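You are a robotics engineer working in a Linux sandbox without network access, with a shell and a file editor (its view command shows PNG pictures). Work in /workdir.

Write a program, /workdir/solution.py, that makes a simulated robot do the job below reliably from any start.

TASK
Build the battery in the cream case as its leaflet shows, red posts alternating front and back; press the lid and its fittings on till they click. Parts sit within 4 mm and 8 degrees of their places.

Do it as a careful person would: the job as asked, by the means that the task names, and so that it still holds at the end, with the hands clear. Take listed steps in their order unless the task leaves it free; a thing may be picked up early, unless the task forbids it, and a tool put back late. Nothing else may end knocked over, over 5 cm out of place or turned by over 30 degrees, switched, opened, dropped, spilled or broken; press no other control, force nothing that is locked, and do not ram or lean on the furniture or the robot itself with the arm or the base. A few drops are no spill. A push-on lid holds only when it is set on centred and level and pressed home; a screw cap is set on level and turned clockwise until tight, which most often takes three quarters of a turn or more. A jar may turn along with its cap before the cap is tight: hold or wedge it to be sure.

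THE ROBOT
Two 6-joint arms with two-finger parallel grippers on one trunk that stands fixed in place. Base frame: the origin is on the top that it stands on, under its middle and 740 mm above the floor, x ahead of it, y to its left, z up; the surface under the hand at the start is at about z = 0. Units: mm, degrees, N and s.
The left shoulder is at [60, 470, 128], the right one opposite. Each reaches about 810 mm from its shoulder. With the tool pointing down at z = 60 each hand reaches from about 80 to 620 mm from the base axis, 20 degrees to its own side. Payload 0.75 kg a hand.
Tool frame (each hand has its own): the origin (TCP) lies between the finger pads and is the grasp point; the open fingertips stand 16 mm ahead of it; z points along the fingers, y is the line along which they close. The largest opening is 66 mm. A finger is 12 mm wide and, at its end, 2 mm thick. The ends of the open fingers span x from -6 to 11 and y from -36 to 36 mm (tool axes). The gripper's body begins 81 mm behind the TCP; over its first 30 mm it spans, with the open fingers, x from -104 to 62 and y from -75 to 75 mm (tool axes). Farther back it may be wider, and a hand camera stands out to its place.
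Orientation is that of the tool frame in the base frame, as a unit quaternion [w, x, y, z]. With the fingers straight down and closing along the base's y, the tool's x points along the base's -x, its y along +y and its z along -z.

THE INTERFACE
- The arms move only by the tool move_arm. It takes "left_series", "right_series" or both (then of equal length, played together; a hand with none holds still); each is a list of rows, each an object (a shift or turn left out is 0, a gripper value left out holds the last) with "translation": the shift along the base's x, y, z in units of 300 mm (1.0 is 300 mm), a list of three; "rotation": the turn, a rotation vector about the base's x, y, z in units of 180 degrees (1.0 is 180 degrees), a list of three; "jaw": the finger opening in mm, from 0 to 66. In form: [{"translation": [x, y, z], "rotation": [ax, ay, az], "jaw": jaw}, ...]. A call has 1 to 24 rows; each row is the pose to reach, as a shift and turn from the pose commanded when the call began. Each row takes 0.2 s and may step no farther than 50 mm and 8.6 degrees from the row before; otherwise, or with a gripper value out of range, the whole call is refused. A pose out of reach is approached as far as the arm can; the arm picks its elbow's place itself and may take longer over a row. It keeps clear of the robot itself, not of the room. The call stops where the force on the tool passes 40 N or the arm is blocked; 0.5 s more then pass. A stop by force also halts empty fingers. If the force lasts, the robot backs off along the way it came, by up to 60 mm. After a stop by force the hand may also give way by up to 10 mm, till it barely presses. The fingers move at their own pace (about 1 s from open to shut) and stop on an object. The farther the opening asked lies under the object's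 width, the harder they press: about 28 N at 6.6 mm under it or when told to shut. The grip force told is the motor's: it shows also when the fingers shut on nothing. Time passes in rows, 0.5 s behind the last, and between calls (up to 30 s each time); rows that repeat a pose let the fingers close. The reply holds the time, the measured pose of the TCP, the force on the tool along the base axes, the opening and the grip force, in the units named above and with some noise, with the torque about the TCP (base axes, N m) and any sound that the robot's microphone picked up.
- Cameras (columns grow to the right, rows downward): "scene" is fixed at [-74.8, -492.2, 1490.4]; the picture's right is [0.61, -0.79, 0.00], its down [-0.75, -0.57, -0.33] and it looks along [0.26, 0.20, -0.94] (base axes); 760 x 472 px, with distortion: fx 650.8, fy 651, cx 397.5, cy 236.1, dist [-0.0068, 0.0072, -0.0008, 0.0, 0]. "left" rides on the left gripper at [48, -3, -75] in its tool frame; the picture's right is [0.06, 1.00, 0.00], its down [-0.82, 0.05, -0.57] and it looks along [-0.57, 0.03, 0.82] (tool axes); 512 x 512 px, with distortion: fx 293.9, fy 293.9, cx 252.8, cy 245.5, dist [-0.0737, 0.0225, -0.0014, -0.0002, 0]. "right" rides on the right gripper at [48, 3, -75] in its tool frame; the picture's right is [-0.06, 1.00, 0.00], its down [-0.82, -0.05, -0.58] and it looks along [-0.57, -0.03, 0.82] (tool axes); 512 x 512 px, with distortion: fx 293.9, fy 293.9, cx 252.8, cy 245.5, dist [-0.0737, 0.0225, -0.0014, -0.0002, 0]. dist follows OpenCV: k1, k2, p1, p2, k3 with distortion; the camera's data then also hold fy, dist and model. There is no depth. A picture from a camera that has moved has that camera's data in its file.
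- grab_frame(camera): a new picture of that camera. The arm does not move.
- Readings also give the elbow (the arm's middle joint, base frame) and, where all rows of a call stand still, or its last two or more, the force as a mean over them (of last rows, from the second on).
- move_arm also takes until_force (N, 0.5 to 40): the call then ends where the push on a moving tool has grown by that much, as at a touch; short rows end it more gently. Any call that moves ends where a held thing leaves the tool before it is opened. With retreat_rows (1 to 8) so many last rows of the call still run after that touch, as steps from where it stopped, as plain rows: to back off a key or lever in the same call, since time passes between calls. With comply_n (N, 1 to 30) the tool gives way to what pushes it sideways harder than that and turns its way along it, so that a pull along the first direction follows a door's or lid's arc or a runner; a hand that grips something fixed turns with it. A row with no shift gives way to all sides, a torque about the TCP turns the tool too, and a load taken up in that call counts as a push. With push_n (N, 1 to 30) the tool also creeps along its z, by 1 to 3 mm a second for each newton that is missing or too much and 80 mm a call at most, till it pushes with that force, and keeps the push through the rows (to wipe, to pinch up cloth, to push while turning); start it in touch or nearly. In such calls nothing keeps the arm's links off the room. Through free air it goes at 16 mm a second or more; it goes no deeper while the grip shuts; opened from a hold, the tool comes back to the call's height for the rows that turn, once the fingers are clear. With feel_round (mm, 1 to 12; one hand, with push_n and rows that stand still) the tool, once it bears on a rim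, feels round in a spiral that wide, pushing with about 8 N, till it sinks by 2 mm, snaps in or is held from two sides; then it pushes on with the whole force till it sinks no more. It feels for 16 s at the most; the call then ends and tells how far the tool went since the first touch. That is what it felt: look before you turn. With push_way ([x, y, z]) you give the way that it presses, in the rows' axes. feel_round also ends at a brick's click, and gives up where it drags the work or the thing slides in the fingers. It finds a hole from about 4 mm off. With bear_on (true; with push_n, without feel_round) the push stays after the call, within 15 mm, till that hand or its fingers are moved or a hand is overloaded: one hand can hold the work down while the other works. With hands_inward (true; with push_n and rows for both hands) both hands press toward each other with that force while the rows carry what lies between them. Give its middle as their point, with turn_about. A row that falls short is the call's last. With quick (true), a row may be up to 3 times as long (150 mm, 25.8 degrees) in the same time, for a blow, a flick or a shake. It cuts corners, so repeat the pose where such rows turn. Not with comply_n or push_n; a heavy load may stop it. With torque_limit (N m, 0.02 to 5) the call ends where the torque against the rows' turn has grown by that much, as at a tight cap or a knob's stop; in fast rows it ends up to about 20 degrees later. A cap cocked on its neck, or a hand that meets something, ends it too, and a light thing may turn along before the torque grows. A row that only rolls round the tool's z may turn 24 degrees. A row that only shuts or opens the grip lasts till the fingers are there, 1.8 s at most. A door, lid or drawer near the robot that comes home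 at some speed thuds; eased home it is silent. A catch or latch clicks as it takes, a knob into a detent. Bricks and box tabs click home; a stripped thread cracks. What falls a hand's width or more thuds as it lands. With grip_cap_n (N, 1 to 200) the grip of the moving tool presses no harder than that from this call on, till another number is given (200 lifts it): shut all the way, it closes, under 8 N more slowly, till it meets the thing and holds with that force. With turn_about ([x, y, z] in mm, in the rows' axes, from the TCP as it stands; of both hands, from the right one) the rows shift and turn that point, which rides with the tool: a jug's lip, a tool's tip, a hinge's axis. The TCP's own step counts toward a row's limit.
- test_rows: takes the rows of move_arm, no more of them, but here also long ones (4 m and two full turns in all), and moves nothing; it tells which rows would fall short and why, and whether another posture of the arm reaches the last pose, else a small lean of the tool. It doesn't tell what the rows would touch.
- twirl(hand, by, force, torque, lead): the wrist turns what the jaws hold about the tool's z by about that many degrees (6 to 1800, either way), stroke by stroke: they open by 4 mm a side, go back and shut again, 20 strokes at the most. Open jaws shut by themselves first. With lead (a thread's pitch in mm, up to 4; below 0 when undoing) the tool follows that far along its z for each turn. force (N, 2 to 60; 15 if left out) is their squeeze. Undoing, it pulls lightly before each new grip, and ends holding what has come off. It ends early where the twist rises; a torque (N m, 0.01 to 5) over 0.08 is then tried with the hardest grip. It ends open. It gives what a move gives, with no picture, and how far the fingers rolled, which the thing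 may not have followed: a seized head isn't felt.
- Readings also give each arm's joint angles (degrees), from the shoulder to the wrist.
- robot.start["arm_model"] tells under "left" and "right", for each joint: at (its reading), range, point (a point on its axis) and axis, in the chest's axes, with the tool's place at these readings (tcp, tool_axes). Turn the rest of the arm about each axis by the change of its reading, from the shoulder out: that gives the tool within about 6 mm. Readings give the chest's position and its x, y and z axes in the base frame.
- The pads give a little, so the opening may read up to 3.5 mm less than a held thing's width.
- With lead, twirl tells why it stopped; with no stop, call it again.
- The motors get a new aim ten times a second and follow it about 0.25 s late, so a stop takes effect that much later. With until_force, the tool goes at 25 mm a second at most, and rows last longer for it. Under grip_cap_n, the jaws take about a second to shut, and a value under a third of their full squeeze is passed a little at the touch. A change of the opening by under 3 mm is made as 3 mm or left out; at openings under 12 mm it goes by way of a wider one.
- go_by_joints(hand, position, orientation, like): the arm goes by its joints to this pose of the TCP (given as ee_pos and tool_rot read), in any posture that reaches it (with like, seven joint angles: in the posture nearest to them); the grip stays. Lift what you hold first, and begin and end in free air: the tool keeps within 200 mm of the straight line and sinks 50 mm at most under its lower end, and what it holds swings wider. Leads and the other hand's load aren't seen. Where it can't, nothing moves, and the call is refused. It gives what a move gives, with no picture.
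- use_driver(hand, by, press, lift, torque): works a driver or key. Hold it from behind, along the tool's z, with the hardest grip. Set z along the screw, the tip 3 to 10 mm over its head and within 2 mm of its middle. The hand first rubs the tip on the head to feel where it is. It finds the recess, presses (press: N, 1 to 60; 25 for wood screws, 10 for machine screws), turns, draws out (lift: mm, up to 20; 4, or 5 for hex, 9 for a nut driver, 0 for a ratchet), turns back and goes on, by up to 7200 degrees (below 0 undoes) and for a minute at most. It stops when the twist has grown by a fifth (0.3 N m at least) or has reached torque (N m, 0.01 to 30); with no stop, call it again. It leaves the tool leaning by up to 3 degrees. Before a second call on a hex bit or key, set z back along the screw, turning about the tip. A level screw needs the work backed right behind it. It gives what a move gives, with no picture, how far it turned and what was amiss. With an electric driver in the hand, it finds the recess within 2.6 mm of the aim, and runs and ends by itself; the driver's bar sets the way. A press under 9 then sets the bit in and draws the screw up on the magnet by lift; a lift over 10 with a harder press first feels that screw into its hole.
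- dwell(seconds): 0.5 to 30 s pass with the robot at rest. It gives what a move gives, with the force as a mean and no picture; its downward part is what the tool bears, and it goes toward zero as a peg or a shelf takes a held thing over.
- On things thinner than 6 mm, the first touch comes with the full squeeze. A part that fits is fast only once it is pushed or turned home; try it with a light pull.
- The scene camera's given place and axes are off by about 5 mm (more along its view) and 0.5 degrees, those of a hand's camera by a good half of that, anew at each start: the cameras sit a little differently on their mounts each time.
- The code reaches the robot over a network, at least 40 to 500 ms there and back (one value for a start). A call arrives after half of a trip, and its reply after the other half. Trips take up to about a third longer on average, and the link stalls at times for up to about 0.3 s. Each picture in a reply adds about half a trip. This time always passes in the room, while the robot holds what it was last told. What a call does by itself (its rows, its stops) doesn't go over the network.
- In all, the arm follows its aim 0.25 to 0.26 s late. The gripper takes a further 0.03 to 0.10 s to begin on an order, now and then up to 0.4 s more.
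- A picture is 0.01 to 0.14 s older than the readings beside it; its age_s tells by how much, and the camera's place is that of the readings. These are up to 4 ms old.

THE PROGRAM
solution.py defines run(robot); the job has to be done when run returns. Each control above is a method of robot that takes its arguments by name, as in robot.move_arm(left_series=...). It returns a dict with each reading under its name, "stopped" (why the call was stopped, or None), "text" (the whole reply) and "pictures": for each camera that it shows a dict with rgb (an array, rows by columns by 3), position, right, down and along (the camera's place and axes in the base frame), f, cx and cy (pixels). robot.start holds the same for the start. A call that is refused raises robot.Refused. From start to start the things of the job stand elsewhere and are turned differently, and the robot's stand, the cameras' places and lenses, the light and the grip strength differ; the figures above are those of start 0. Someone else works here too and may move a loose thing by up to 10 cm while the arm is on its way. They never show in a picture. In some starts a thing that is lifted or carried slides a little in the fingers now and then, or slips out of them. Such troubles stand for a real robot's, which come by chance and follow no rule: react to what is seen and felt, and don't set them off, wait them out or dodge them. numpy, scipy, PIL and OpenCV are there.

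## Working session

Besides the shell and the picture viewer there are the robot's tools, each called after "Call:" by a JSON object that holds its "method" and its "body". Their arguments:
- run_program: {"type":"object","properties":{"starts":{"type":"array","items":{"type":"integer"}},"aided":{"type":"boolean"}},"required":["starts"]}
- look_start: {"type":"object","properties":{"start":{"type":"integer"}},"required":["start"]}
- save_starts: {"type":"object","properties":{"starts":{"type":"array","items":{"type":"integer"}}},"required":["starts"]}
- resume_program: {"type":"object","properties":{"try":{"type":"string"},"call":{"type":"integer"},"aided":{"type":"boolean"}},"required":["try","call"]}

Start 0 reads:
time: 0.0
left_ee_pos: [394.8, 470.7, 202.9]
left_tool_rot: [-0.008, -0.001, 1.0, -0.001]
left_wrist_force: [1.2, -0.1, 0.1]
left_moment: [0.02, 0.0, 0.04]
left_width: 66.0
left_gripper_force: 0.0
left_joint angles: [-0.2, -3.8, 0.0, 99.3, 0.1, 85.5, -0.2]
left_elbow: [98.9, 470.0, 431.0]
right_ee_pos: [274.7, -316.1, 361.9]
right_tool_rot: [-0.005, 0.001, 1.0, -0.005]
right_wrist_force: [-1.2, -0.1, 0.2]
right_moment: [0.01, 0.04, 0.01]
right_width: 66.0
right_gripper_force: 0.0
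right_joint angles: [35.7, -12.0, 0.0, 76.8, -0.1, 116.0, 35.6]
right_elbow: [56.2, -473.0, 433.9]
chest position: [0.1, 0.1, 128.2]
chest axes: [[1.0, 0.0, 0.0], [0.0, 1.0, 0.0], [0.0, 0.0, 1.0]]
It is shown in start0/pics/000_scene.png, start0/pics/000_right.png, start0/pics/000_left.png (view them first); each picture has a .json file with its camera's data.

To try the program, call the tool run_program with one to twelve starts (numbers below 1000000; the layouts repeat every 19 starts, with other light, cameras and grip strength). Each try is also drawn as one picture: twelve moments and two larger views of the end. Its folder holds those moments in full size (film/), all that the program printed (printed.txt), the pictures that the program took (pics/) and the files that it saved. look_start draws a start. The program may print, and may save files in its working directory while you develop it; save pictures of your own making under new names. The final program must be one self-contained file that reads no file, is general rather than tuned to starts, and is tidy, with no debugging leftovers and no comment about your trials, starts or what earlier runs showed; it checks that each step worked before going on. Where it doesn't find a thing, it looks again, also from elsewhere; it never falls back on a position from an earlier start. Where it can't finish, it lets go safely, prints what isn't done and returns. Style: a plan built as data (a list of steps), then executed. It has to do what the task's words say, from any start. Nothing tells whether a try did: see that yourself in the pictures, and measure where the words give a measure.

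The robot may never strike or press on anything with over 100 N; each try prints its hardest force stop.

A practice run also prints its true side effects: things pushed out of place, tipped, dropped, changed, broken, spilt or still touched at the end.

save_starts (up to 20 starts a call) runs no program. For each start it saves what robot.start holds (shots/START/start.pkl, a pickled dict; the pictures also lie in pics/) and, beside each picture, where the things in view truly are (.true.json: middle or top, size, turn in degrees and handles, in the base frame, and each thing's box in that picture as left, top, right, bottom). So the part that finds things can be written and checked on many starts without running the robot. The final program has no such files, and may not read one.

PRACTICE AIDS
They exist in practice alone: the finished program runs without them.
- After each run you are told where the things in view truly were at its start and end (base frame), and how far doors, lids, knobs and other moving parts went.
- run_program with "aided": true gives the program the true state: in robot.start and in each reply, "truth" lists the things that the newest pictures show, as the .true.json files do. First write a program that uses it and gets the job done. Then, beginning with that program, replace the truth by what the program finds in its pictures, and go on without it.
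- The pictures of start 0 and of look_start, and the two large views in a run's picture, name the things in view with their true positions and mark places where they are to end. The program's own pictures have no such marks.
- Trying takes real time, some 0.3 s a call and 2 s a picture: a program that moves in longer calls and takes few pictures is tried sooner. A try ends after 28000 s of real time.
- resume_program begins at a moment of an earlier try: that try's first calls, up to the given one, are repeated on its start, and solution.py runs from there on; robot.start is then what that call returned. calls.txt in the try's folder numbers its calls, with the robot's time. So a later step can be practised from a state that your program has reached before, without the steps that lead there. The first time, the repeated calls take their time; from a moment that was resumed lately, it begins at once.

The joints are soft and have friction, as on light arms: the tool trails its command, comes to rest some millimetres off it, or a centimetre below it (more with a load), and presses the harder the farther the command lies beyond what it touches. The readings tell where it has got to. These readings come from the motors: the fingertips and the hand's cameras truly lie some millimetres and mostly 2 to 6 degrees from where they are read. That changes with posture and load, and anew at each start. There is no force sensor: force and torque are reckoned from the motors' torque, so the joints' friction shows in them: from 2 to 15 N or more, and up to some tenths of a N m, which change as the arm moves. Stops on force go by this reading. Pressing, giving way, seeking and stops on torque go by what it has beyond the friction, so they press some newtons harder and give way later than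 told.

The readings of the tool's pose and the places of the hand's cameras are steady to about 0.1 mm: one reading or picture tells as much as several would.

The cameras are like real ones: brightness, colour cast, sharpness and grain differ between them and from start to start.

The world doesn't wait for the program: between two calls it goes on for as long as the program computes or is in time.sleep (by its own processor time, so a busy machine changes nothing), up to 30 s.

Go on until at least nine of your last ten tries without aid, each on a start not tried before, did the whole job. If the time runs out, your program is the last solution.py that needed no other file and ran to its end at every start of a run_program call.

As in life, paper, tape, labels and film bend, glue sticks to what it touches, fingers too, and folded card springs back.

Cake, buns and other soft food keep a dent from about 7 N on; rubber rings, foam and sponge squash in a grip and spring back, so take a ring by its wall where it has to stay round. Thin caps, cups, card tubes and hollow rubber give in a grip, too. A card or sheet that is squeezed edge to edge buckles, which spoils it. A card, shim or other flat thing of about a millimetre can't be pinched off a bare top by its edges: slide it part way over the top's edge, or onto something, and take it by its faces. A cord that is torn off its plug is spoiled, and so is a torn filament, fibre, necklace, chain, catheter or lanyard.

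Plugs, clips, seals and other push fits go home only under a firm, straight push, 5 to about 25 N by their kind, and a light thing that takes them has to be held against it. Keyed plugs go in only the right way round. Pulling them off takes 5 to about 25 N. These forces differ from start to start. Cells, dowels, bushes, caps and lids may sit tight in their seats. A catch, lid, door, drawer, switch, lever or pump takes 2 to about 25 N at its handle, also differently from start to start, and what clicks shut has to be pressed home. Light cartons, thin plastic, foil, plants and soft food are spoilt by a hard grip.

```bash
cd /workdir; ls -laR . | head -50; cat start0/pics/*.json; nproc; free -g; python3 -c "import numpy, scipy, cv2, PIL; print(numpy.__version__, scipy.__version__, cv2.__version__, PIL.__version__)"; pip list 2>/dev/null
```

```text
.:
total 16
drwxr-xr-x  4 agent agent 4096 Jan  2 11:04 .
drwxr-xr-x 22 root  root  4096 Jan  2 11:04 ..
drwxr-xr-x  2 agent agent 4096 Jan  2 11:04 pics
drwxr-xr-x  3 agent agent 4096 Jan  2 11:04 start0

./pics:
total 8
drwxr-xr-x 2 agent agent 4096 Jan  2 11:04 .
drwxr-xr-x 4 agent agent 4096 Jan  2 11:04 ..

./start0:
total 12
drwxr-xr-x 3 agent agent 4096 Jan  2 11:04 .
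drwxr-xr-x 4 agent agent 4096 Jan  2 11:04 ..
drwxr-xr-x 2 agent agent 4096 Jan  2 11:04 pics

./start0/pics:
total 1316
drwxr-xr-x 2 agent agent   4096 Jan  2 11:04 .
drwxr-xr-x 3 agent agent   4096 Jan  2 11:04 ..
-rw-r--r-- 1 agent agent    275 Jan  1  1970 000_left.json
-rw-r--r-- 1 agent agent 371617 Jan  1  1970 000_left.png
-rw-r--r-- 1 agent agent    276 Jan  1  1970 000_right.json
-rw-r--r-- 1 agent agent 375875 Jan  1  1970 000_right.png
-rw-r--r-- 1 agent agent    270 Jan  1  1970 000_scene.json
-rw-r--r-- 1 agent agent 573670 Jan  1  1970 000_scene.png
{"position": [348.0, 467.5, 278.8], "right": [-0.0612, 0.9981, 0.0002], "down": [0.8259, 0.0505, 0.5616], "along": [0.5605, 0.0346, -0.8275], "f": 293.9, "cx": 252.8, "cy": 245.5, "fy": 293.9, "dist": [-0.0737, 0.0225, -0.0014, -0.0002, 0], "model": "radial", "age_s": 0.047}{"position": [227.4, -312.7, 436.4], "right": [0.0604, 0.9981, -0.0094], "down": [0.8221, -0.0445, 0.5675], "along": [0.566, -0.042, -0.8233], "f": 293.9, "cx": 252.8, "cy": 245.5, "fy": 293.9, "dist": [-0.0737, 0.0225, -0.0014, -0.0002, 0], "model": "radial", "age_s": 0.033}{"position": [-74.8, -492.2, 1490.4], "right": [0.6079, -0.794, 0.0], "down": [-0.75, -0.5742, -0.3283], "along": [0.2607, 0.1996, -0.9446], "f": 650.8, "cx": 397.5, "cy": 236.1, "fy": 651.0, "dist": [-0.0068, 0.0072, -0.0008, 0.0, 0], "model": "radial", "age_s": 0.058}2
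               total        used        free      shared  buff/cache   available
Mem:               3           0           3           0           0           3
Swap:              0           0           0
2.3.5 1.16.1 4.12.0 12.3.0
```

View /workdir/start0/pics/000_scene.png

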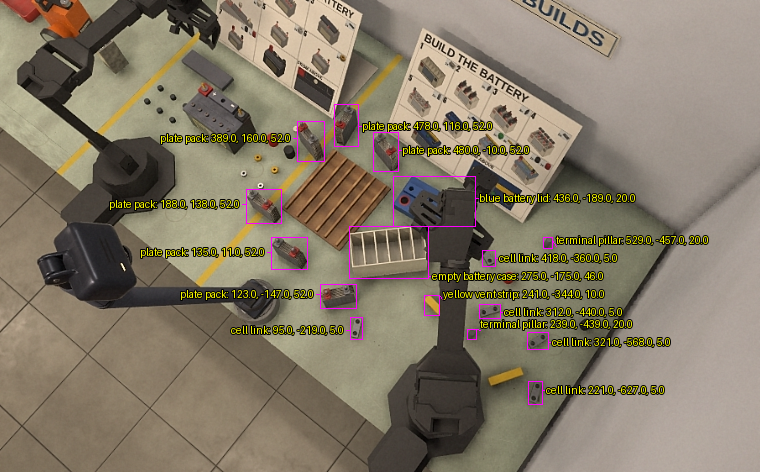

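View /workdir/start0/pics/000_right.png

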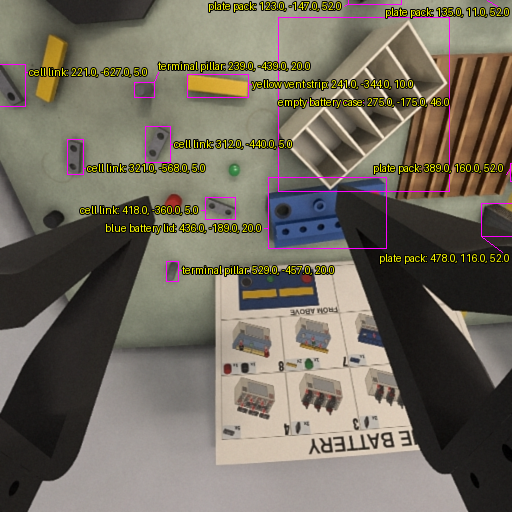

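View /workdir/start0/pics/000_left.png

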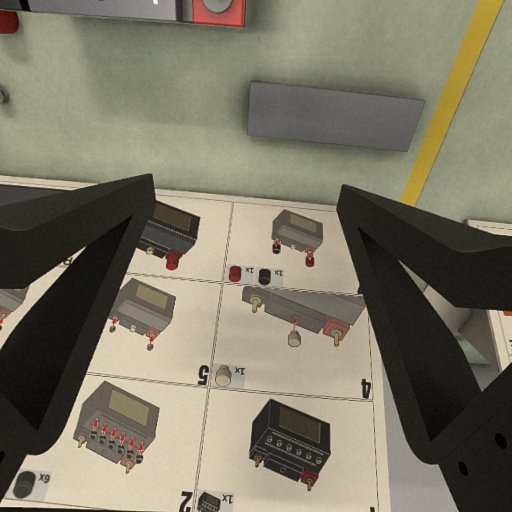

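Call:
{"method": "save_starts", "body": {"starts": [0,1,2,3,4,5,6,7,8,9,10,11,12,13,14,15,16,17,18]}}

```text
shots/0: start.pkl, pics/000_scene.true.json, pics/000_right.true.json, pics/000_left.true.json
shots/1: start.pkl, pics/000_scene.true.json, pics/000_right.true.json, pics/000_left.true.json
shots/2: start.pkl, pics/000_scene.true.json, pics/000_right.true.json, pics/000_left.true.json
shots/3: start.pkl, pics/000_scene.true.json, pics/000_right.true.json, pics/000_left.true.json
shots/4: start.pkl, pics/000_scene.true.json, pics/000_right.true.json, pics/000_left.true.json
shots/5: start.pkl, pics/000_scene.true.json, pics/000_right.true.json, pics/000_left.true.json
shots/6: start.pkl, pics/000_scene.true.json, pics/000_right.true.json, pics/000_left.true.json
shots/7: start.pkl, pics/000_scene.true.json, pics/000_right.true.json, pics/000_left.true.json
shots/8: start.pkl, pics/000_scene.true.json, pics/000_right.true.json, pics/000_left.true.json
shots/9: start.pkl, pics/000_scene.true.json, pics/000_right.true.json, pics/000_left.true.json
shots/10: start.pkl, pics/000_scene.true.json, pics/000_right.true.json, pics/000_left.true.json
shots/11: start.pkl, pics/000_scene.true.json, pics/000_right.true.json, pics/000_left.true.json
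shots/12: start.pkl, pics/000_scene.true.json, pics/000_right.true.json, pics/000_left.true.json
shots/13: start.pkl, pics/000_scene.true.json, pics/000_right.true.json, pics/000_left.true.json
shots/14: start.pkl, pics/000_scene.true.json, pics/000_right.true.json, pics/000_left.true.json
shots/15: start.pkl, pics/000_scene.true.json, pics/000_right.true.json, pics/000_left.true.json
shots/16: start.pkl, pics/000_scene.true.json, pics/000_right.true.json, pics/000_left.true.json
shots/17: start.pkl, pics/000_scene.true.json, pics/000_right.true.json, pics/000_left.true.json
shots/18: start.pkl, pics/000_scene.true.json, pics/000_right.true.json, pics/000_left.true.json
```

```bash
cd /workdir; ls shots/0 shots/0/pics; python3 -c "
import json,pickle
d=json.load(open('shots/0/pics/000_scene.true.json'))
print(type(d))
for t in (d if isinstance(d,list) else d.items()): print(t)
s=pickle.load(open('shots/0/start.pkl','rb'))
for k,v in s.items():
    if k=='pictures':
        for c,p in v.items(): print(c,{a:(b.shape if hasattr(b,'shape') else b) for a,b in p.items()})
    else: print(k,v)
"
```

```text
shots/0:
pics
start.pkl

shots/0/pics:
000_left.json
000_left.png
000_left.true.json
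000_right.json
000_right.png
000_right.true.json
000_scene.json
000_scene.png
000_scene.true.json
<class 'dict'>
('time_s', 0.0)
('things', [{'name': 'empty battery case', 'centre': [275.0, -175.0, 46.0], 'size': [171.0, 82.0, 92.0], 'yaw': 134.0, 'tilt': 0, 'foot_top_z': [0.0, 92.0], 'box': [349, 226, 428, 278]}, {'name': 'plate pack', 'centre': [135.0, 11.0, 52.0], 'size': [23.0, 74.0, 104.0], 'yaw': 5.0, 'tilt': 0, 'foot_top_z': [0.0, 104.0], 'box': [271, 237, 307, 269]}, {'name': 'plate pack', 'centre': [123.0, -147.0, 52.0], 'size': [23.0, 74.0, 104.0], 'yaw': -129.0, 'tilt': 0, 'foot_top_z': [0.0, 104.0], 'box': [320, 284, 356, 308]}, {'name': 'plate pack', 'centre': [478.0, 116.0, 52.0], 'size': [23.0, 74.0, 104.0], 'yaw': -80.0, 'tilt': 0, 'foot_top_z': [0.0, 104.0], 'box': [334, 104, 358, 146]}, {'name': 'plate pack', 'centre': [389.0, 160.0, 52.0], 'size': [23.0, 74.0, 104.0], 'yaw': 165.0, 'tilt': 0, 'foot_top_z': [0.0, 104.0], 'box': [297, 121, 324, 161]}, {'name': 'plate pack', 'centre': [188.0, 138.0, 52.0], 'size': [23.0, 74.0, 104.0], 'yaw': 1.0, 'tilt': 0, 'foot_top_z': [0.0, 104.0], 'box': [246, 189, 281, 223]}, {'name': 'plate pack', 'centre': [480.0, -10.0, 52.0], 'size': [23.0, 74.0, 104.0], 'yaw': -16.0, 'tilt': 0, 'foot_top_z': [0.0, 104.0], 'box': [373, 132, 398, 171]}, {'name': 'cell link', 'centre': [95.0, -219.0, 5.0], 'size': [46.0, 17.0, 10.0], 'yaw': 26.0, 'tilt': 0, 'foot_top_z': [0.0, 10.0], 'box': [350, 317, 362, 339]}, {'name': 'cell link', 'centre': [418.0, -360.0, 5.0], 'size': [46.0, 17.0, 10.0], 'yaw': -117.0, 'tilt': 0, 'foot_top_z': [0.0, 10.0], 'box': [482, 250, 495, 266]}, {'name': 'cell link', 'centre': [312.0, -440.0, 5.0], 'size': [46.0, 17.0, 10.0], 'yaw': 144.0, 'tilt': 0, 'foot_top_z': [0.0, 10.0], 'box': [479, 304, 500, 318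]}, {'name': 'cell link', 'centre': [221.0, -627.0, 5.0], 'size': [46.0, 17.0, 10.0], 'yaw': -164.0, 'tilt': 0, 'foot_top_z': [0.0, 10.0], 'box': [528, 381, 542, 404]}, {'name': 'cell link', 'centre': [321.0, -568.0, 5.0], 'size': [46.0, 17.0, 10.0], 'yaw': -22.0, 'tilt': 0, 'foot_top_z': [0.0, 10.0], 'box': [527, 332, 548, 349]}, {'name': 'terminal pillar', 'centre': [529.0, -457.0, 20.0], 'size': [16.0, 16.0, 40.0], 'yaw': 108.0, 'tilt': 0, 'foot_top_z': [0.0, 40.0], 'box': [543, 237, 552, 248]}, {'name': 'terminal pillar', 'centre': [239.0, -439.0, 20.0], 'size': [16.0, 16.0, 40.0], 'yaw': 45.0, 'tilt': 0, 'foot_top_z': [0.0, 40.0], 'box': [467, 329, 476, 339]}, {'name': 'blue battery lid', 'centre': [436.0, -189.0, 20.0], 'size': [178.0, 89.0, 39.0], 'yaw': -85.0, 'tilt': 0, 'foot_top_z': [0.0, 39.0], 'box': [393, 176, 475, 226]}, {'name': 'yellow vent strip', 'centre': [241.0, -344.0, 10.0], 'size': [78.0, 18.0, 20.0], 'yaw': 80.0, 'tilt': 0, 'foot_top_z': [0.0, 20.0], 'box': [424, 295, 439, 315]}])
stopped None
text time: 0.0
left_ee_pos: [394.8, 470.7, 202.9]
left_tool_rot: [-0.008, -0.001, 1.0, -0.001]
left_wrist_force: [1.2, -0.1, 0.1]
left_moment: [0.02, 0.0, 0.04]
left_width: 66.0
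left_gripper_force: 0.0
left_joint angles: [-0.2, -3.8, 0.0, 99.3, 0.1, 85.5, -0.2]
left_elbow: [98.9, 470.0, 431.0]
right_ee_pos: [274.7, -316.1, 361.9]
right_tool_rot: [-0.005, 0.001, 1.0, -0.005]
right_wrist_force: [-1.2, -0.1, 0.2]
right_moment: [0.01, 0.04, 0.01]
right_width: 66.0
right_gripper_force: 0.0
right_joint angles: [35.7, -12.0, 0.0, 76.8, -0.1, 116.0, 35.6]
right_elbow: [56.2, -473.0, 433.9]
chest position: [0.1, 0.1, 128.2]
chest axes: [[1.0, 0.0, 0.0], [0.0, 1.0, 0.0], [0.0, 0.0, 1.0]]
time 0.0
left_ee_pos [394.8, 470.7, 202.9]
left_tool_rot [-0.008, -0.001, 1.0, -0.001]
left_wrist_force [1.2, -0.1, 0.1]
left_moment [0.02, 0.0, 0.04]
left_width 66.0
left_gripper_force 0.0
left_joint angles [-0.2, -3.8, 0.0, 99.3, 0.1, 85.5, -0.2]
left_elbow [98.9, 470.0, 431.0]
right_ee_pos [274.7, -316.1, 361.9]
right_tool_rot [-0.005, 0.001, 1.0, -0.005]
right_wrist_force [-1.2, -0.1, 0.2]
right_moment [0.01, 0.04, 0.01]
right_width 66.0
right_gripper_force 0.0
right_joint angles [35.7, -12.0, 0.0, 76.8, -0.1, 116.0, 35.6]
right_elbow [56.2, -473.0, 433.9]
chest position [0.1, 0.1, 128.2]
chest axes [[1.0, 0.0, 0.0], [0.0, 1.0, 0.0], [0.0, 0.0, 1.0]]
scene {'position': (3,), 'right': (3,), 'down': (3,), 'along': (3,), 'f': 650.8, 'cx': 397.5, 'cy': 236.1, 'fy': 651.0, 'dist': (5,), 'model': 'radial', 'age_s': 0.058, 'rgb': (472, 760, 3)}
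right {'position': (3,), 'right': (3,), 'down': (3,), 'along': (3,), 'f': 293.9, 'cx': 252.8, 'cy': 245.5, 'fy': 293.9, 'dist': (5,), 'model': 'radial', 'age_s': 0.033, 'rgb': (512, 512, 3)}
left {'position': (3,), 'right': (3,), 'down': (3,), 'along': (3,), 'f': 293.9, 'cx': 252.8, 'cy': 245.5, 'fy': 293.9, 'dist': (5,), 'model': 'radial', 'age_s': 0.047, 'rgb': (512, 512, 3)}
arm_model {'left': {'at': [-0.17, -3.82, 0.01, 99.31, 0.1, 85.46, -0.16], 'range': [[-175.0, 175.0], [-104.0, 70.0], [0.0, 0.0], [2.0, 178.0], [-175.0, 175.0], [-105.0, 126.0], [-175.0, 175.0]], 'point': [[60.0, 470.0, -48.0], [60.0, 470.0, 0.0], [60.0, 470.0, 0.0], [99.4, 470.1, 303.3], [298.5, 470.7, 284.2], [398.1, 471.0, 274.6], [396.3, 470.8, 169.9]], 'axis': [[0.0, 0.0, -1.0], [-0.0029, 1.0, 0.0], [0.0, 0.0, 0.0], [-0.0029, 1.0, 0.0], [-0.9954, -0.0029, 0.0958], [-0.0031, 1.0, -0.0017], [0.0168, 0.0018, 0.9999]], 'slides': [False, False, False, False, False, False, False], 'tcp': [394.8, 470.6, 74.9], 'tool_axes': [[-0.9999, -0.0011, 0.016], [-0.0011, 1.0, -0.0017], [-0.016, -0.0018, -0.9999]]}, 'right': {'at': [35.66, -12.05, 0.0, 76.84, -0.1, 116.02, 35.62], 'range': [[-175.0, 175.0], [-104.0, 70.0], [0.0, 0.0], [2.0, 178.0], [-175.0, 175.0], [-105.0, 126.0], [-175.0, 175.0]], 'point': [[60.0, -470.0, -48.0], [60.0, -470.0, 0.0], [60.0, -470.0, 0.0], [56.4, -472.6, 305.9], [203.5, -367.1, 391.0], [277.0, -314.3, 433.6], [275.9, -315.3, 328.9]], 'axis': [[0.0, 0.0, 1.0], [-0.583, 0.8125, 0.0], [0.0, 0.0, 0.0], [-0.583, 0.8125, 0.0], [0.7351, 0.5275, 0.4259], [-0.5824, 0.8129, -0.0017], [-0.0106, -0.0096, -0.9999]], 'slides': [False, False, False, False, False, False, False], 'tcp': [274.9, -316.2, 233.9], 'tool_axes': [[-1.0, 0.0009, 0.0098], [0.0008, 1.0, -0.0096], [-0.0098, -0.0096, -0.9999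]]}}
```

```bash
cd /workdir; python3 -c "
from PIL import Image
im=Image.open('shots/0/pics/000_scene.png'); print(im.size)
im.crop((200,20,640,430)).resize((1320,1230),Image.LANCZOS).save('/tmp/a.png')
"
```

```text
(760, 472)
```

View /tmp/a.png

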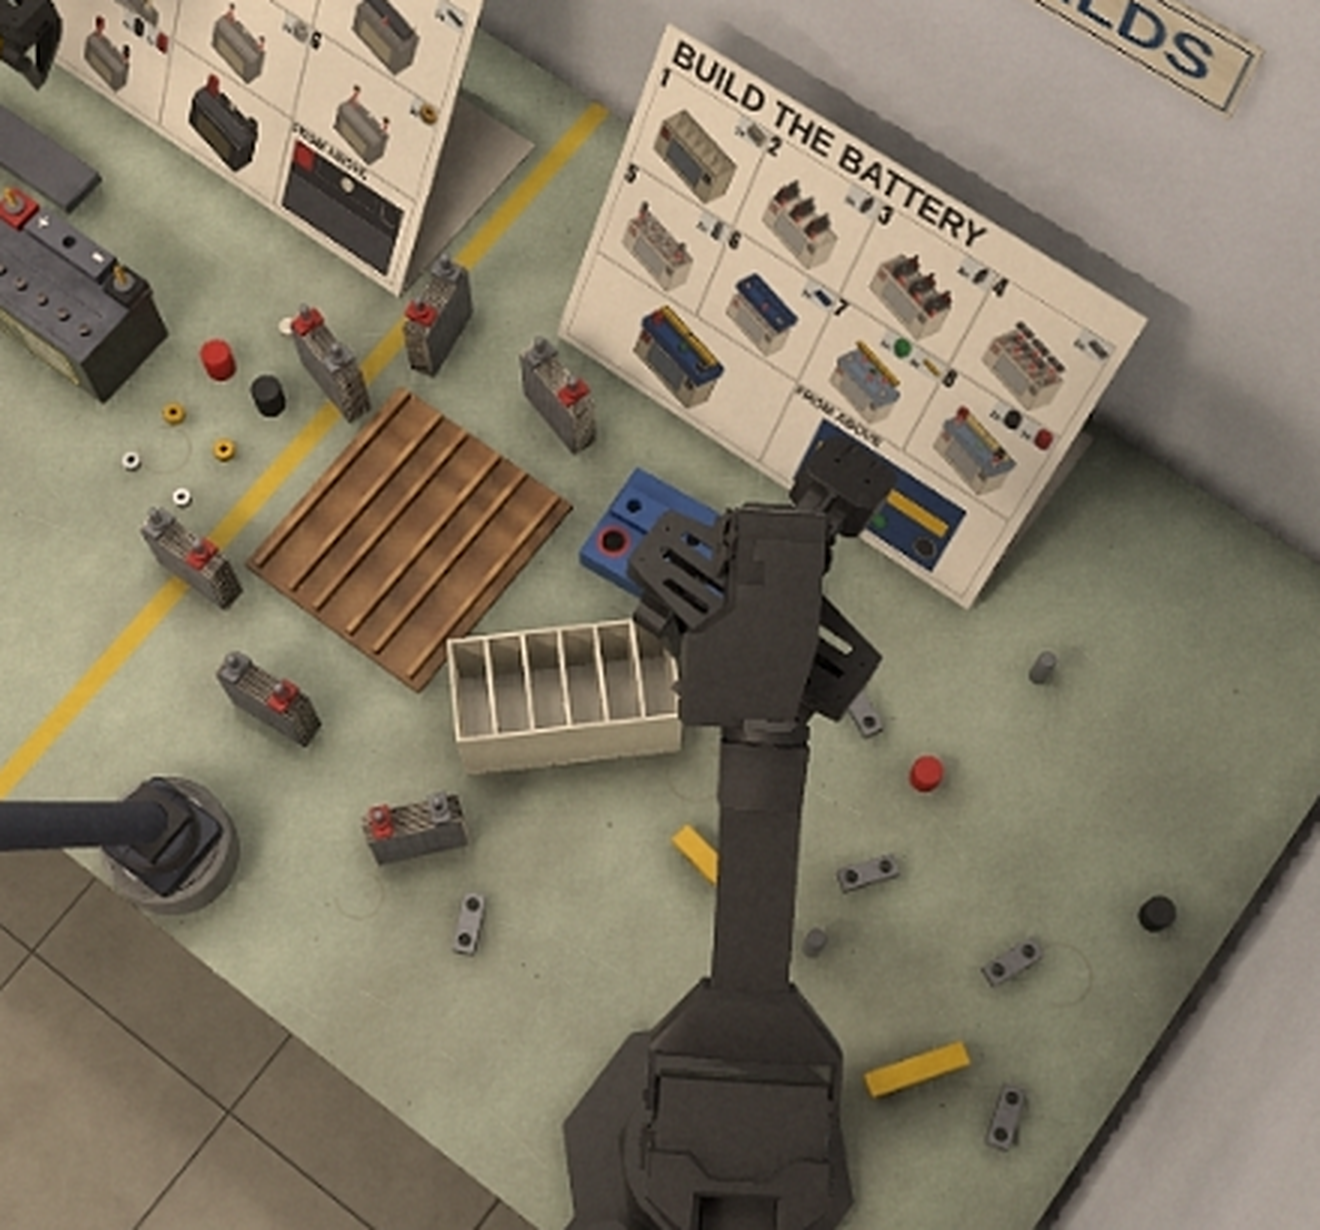

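```bash
cd /workdir; python3 -c "
from PIL import Image
for k in range(0,19,4):
    W=Image.new('RGB',(1520,944))
    for j in range(4):
        if k+j<19: W.paste(Image.open(f'shots/{k+j}/pics/000_scene.png'),((j%2)*760,(j//2)*472))
    W.save(f'/tmp/m{k}.png')
"
python3 -c "
import json,pickle
for s in range(19):
    print('---',s)
    seen={}
    for c in ['scene','left','right']:
        for t in json.load(open(f'shots/{s}/pics/000_{c}.true.json'))['things']:
            seen[(t['name'],tuple(t['centre']))]=t
    st=pickle.load(open(f'shots/{s}/start.pkl','rb'))
    print(st['left_ee_pos'],st['right_ee_pos'],st['pictures']['scene']['position'],st['chest position'])
    print('; '.join(f\"{k[0].split()[-1]} {int(k[1][0])},{int(k[1][1])},{int(k[1][2])} {int(t['yaw'])}\" for k,t in sorted(seen.items())))
"
```

```text
--- 0
[394.8, 470.7, 202.9] [274.7, -316.1, 361.9] [ -74.8 -492.2 1490.4] [0.1, 0.1, 128.2]
lid 436,-189,20 -85; link 95,-219,5 26; link 221,-627,5 -164; link 312,-440,5 144; link 321,-568,5 -22; link 418,-360,5 -117; case 275,-175,46 134; pack 123,-147,52 -129; pack 135,11,52 5; pack 188,138,52 1; pack 389,160,52 165; pack 478,116,52 -80; pack 480,-10,52 -16; pillar 239,-439,20 45; pillar 529,-457,20 108; strip 241,-344,10 80
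--- 1
[300.2, 470.0, 311.1] [321.8, -353.4, 315.5] [-517.3  636.7  543.8] [-0.2, 0.0, 128.0]
lid 435,-103,20 -82; link 235,-404,5 83; link 333,-356,5 -28; link 338,-435,5 134; link 406,-257,5 60; link 539,-408,5 94; case 303,-93,46 -88; pack 66,80,52 -119; pack 98,188,52 -84; pack 131,-44,52 -66; pack 194,285,52 21; pack 269,170,60 -87; pack 477,60,52 176; pillar 54,-198,20 -62; pillar 281,-514,20 -72; strip 20,-282,10 -38
--- 2
[396.2, 470.7, 264.9] [373.7, -436.2, 270.0] [-569.6  921.9  643.9] [-0.0, 0.0, 128.1]
lid 445,-119,20 -90; link 169,-278,5 -91; link 298,-352,5 45; link 367,-302,5 -3; link 372,-487,5 -91; link 466,-336,5 139; case 273,-79,46 137; pack 54,158,52 -177; pack 132,77,52 139; pack 272,255,52 140; pack 371,60,60 -90; pack 467,61,52 -29; pack 481,200,52 144; pillar 252,-292,20 -137; pillar 368,-248,20 94; strip 303,-226,10 -172
--- 3
[396.5, 470.7, 289.8] [366.3, -354.7, 295.3] [  28.6  253.8 1082. ] [-0.1, 0.1, 127.9]
lid 433,-110,20 -90; link 64,-68,5 -59; link 75,-341,5 -97; link 130,-254,5 -152; link 316,-238,5 172; link 352,-297,5 -95; case 274,-94,46 -93; pack 184,-23,52 164; pack 326,130,60 -89; pack 360,-49,52 179; pack 430,234,52 -12; pack 432,68,52 17; pack 547,139,52 82; pillar 250,-357,20 167; pillar 357,-501,20 63; strip 464,-412,10 -28
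--- 4
[396.0, 470.9, 261.2] [383.6, -405.1, 266.6] [-135.4 1262.1  526.6] [-0.2, -0.1, 128.0]
lid 393,-108,20 -63; link 64,-345,5 42; link 87,-160,5 63; link 125,-64,5 79; link 333,-497,5 -27; link 393,-543,5 119; case 241,-109,46 93; pack 154,29,52 -44; pack 180,176,56 114; pack 240,232,52 -95; pack 371,60,60 -90; pack 464,109,52 -5; pack 509,209,52 59; pillar 116,-360,20 177; pillar 185,-369,20 -127; strip 318,-258,10 175
--- 5
[395.9, 469.8, 237.5] [325.7, -355.4, 243.3] [-153.2   84.2 1117.3] [0.1, -0.1, 127.9]
lid 382,-99,20 -93; link 121,-301,5 47; link 180,-364,5 75; link 202,-302,5 -174; link 292,-323,5 -134; link 418,-361,5 108; case 211,-153,46 172; pack 90,-47,52 4; pack 165,119,52 -152; pack 178,197,56 92; pack 265,122,60 -90; pack 283,-24,52 -159; pack 482,125,52 150; pillar 362,-350,20 138; pillar 415,-275,20 83; strip 480,-258,10 -89
--- 6
[300.5, 470.0, 324.8] [290.0, -302.0, 339.2] [-110.1   75.4 1120.4] [-0.1, -0.2, 128.1]
lid 460,-120,20 -93; link 58,-191,5 -30; link 170,7,5 -100; link 206,-532,5 -11; link 352,-324,5 16; link 385,-261,5 160; case 262,-135,46 -92; pack 140,-181,52 -164; pack 161,242,52 59; pack 167,89,52 -35; pack 241,13,52 97; pack 459,145,52 10; pack 480,51,52 -162; pillar 185,-471,20 -9; pillar 228,-285,20 47; strip 142,-60,10 -21
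--- 7
[396.0, 469.8, 270.3] [313.5, -276.1, 276.1] [  18.3  227.  1113.4] [0.1, 0.0, 127.7]
lid 447,-106,20 -89; link 25,-336,5 40; link 133,-81,5 -150; link 345,-371,5 -133; link 397,-423,5 168; link 487,-331,5 123; case 273,-110,46 -90; pack 98,78,52 -103; pack 123,247,52 125; pack 140,-15,52 67; pack 188,-236,52 -109; pack 355,-111,52 175; pack 458,180,52 26; pillar 293,-280,20 -165; pillar 306,-438,20 -120; strip 189,-119,10 101
--- 8
[300.5, 469.5, 318.3] [294.8, -336.4, 323.7] [  53.8  174.2 1144.4] [-0.0, -0.0, 127.9]
lid 456,-85,20 -92; link 189,-57,5 -41; link 289,-481,5 -88; link 371,-402,5 113; link 381,-231,5 177; link 489,-362,5 -26; case 276,-132,46 -92; pack 101,-78,52 19; pack 136,219,52 -20; pack 371,60,60 -90; pack 371,184,60 -90; pack 481,80,52 170; pack 494,175,52 -24; pillar 110,-160,20 -180; pillar 242,3,20 -21; strip 22,-269,10 -159
--- 9
[396.3, 471.5, 282.7] [392.7, -444.0, 287.8] [-366.4  627.1  567.1] [0.0, -0.3, 127.9]
lid 411,-115,20 85; link 231,-516,5 41; link 259,-420,5 -89; link 371,-309,5 -118; link 449,-393,5 8; case 273,-110,46 -90; pack 106,186,52 -139; pack 175,-56,52 -47; pack 181,112,56 102; pack 232,242,52 -80; pack 396,249,56 -179; pack 453,170,52 -174; pillar 200,-351,20 155; pillar 449,-327,20 87; strip 156,-266,10 -97; strip 283,-267,10 -136
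--- 10
[300.3, 469.7, 319.6] [329.9, -380.8, 324.5] [  34.1   46.9 1130.6] [-0.0, 0.2, 128.0]
lid 439,-96,20 -92; link 213,-239,5 -17; link 251,-301,5 -158; link 336,-401,5 -152; link 351,-136,5 -151; link 475,-392,5 168; case 273,-110,46 -90; pack 113,180,52 -159; pack 118,-257,52 111; pack 164,249,52 -96; pack 168,-53,52 -93; pack 423,256,52 107; pack 520,169,52 -108; pillar 155,-194,20 -65; pillar 403,-383,20 82; strip 431,-289,10 87
--- 11
[396.2, 470.9, 282.3] [320.6, -483.2, 288.9] [ 74.7 891.9 469.1] [0.0, 0.0, 127.7]
lid 440,-106,20 -89; link 230,-406,5 -91; link 284,-413,5 127; link 361,-363,5 179; link 416,-429,5 -104; link 532,-311,5 18; case 295,-135,46 112; pack 91,47,56 108; pack 192,-53,52 4; pack 214,287,19 81; pack 229,128,60 91; pack 436,141,52 41; pack 457,24,52 107; pillar 141,-273,20 -116; pillar 346,-313,20 -180; strip 231,-321,10 -42
--- 12
[396.3, 469.4, 272.5] [323.9, -470.5, 278.9] [-284.   743.2  538.2] [0.0, 0.0, 128.2]
lid 444,-205,20 83; link 111,-217,5 -113; link 243,-244,5 -122; link 251,-382,5 -113; link 349,-220,5 -174; link 388,-340,5 -61; case 263,-86,46 -87; pack 130,113,52 -44; pack 139,-34,52 -8; pack 146,230,52 -101; pack 265,122,60 -90; pack 472,97,52 159; pack 482,209,52 -17; pillar 162,-241,20 -125; pillar 469,-376,20 151; strip 117,-329,10 11
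--- 13
[396.4, 471.1, 286.4] [288.8, -427.8, 290.4] [-367.3  638.8  530.3] [0.1, 0.1, 127.8]
lid 426,-236,20 -102; link 42,-348,5 160; link 191,-226,5 91; link 280,-406,5 104; link 376,-375,5 132; link 549,-480,5 140; case 285,-188,46 -101; pack 124,-203,52 -13; pack 134,-97,52 -127; pack 139,61,52 -23; pack 371,-40,60 -90; pack 434,160,52 140; pack 468,-64,52 59; pillar 288,-545,20 107; pillar 426,-520,20 122; strip 186,-358,10 -179
--- 14
[284.6, 47.9, 262.3] [286.5, -304.5, 351.0] [-155.8  -96.9 1078.9] [-0.1, 0.2, 128.0]
lid 433,-110,20 -90; link 248,-454,5 -48; link 363,-438,5 -72; link 370,-286,5 -88; link 439,-251,5 -56; link 455,-393,5 -134; case 257,-99,46 -93; pack 101,-72,52 121; pack 124,172,52 166; pack 159,272,52 175; pack 172,82,52 95; pack 282,201,60 -88; pack 434,11,52 -86; pillar 221,-393,20 -169; pillar 352,-104,20 -125; strip 106,-174,10 163
--- 15
[396.3, 469.7, 261.6] [308.3, -469.7, 267.9] [ -47.4 -362.8 1205. ] [0.1, -0.0, 128.0]
lid 465,-263,20 -89; link 153,-602,5 -150; link 164,-191,5 154; link 195,-298,5 20; link 218,-416,5 75; link 383,-472,5 -91; case 289,-246,46 -90; pack 129,-51,52 -140; pack 265,84,60 -90; pack 304,192,29 -130; pack 371,22,60 -90; pack 477,-39,52 -21; pack 557,89,52 112; pillar 63,-313,20 -134; pillar 320,-101,20 21; strip 471,-602,10 61
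--- 16
[396.4, 469.7, 259.9] [331.5, -475.0, 264.6] [-712.   961.1  576.6] [-0.1, 0.1, 128.0]
lid 395,-218,20 -104; link 85,-22,5 -90; link 188,-346,5 15; link 237,-480,5 -13; link 272,-303,5 -82; link 538,-456,5 30; case 267,-149,46 -88; pack 45,-97,52 -72; pack 46,174,52 37; pack 121,-183,52 126; pack 133,62,56 108; pack 202,203,56 25; pack 518,114,52 106; pillar 243,-542,20 115; pillar 292,-416,20 -115; strip 369,-358,10 -11
--- 17
[395.5, 469.6, 203.1] [266.9, -323.2, 356.9] [  37.4   11.2 1178.4] [0.2, -0.1, 128.0]
lid 446,-213,20 -90; link 208,-338,5 73; link 216,-243,5 -22; link 223,-104,5 -28; link 345,-408,5 -125; link 443,-385,5 -25; case 309,-229,46 -93; pack 61,-131,52 87; pack 132,204,52 81; pack 137,-291,52 91; pack 413,167,52 108; pack 445,-77,52 122; pack 489,19,52 4; pillar 256,-376,20 158; pillar 528,-463,20 57; strip 367,-545,10 96
--- 18
[394.8, 470.2, 202.6] [283.8, -307.1, 347.1] [-225.8  -93.7 1135.8] [0.1, 0.1, 128.2]
lid 422,-92,20 -89; link 42,-307,5 -72; link 138,-116,5 -46; link 309,-268,5 87; link 397,-416,5 22; link 537,-396,5 32; case 312,-118,46 -94; pack 124,-45,52 77; pack 146,73,52 -100; pack 167,224,52 145; pack 349,240,52 -107; pack 451,236,52 10; pack 469,125,52 -26; pillar 190,-265,20 -156; pillar 418,-347,20 -179; strip 419,-272,10 33
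```

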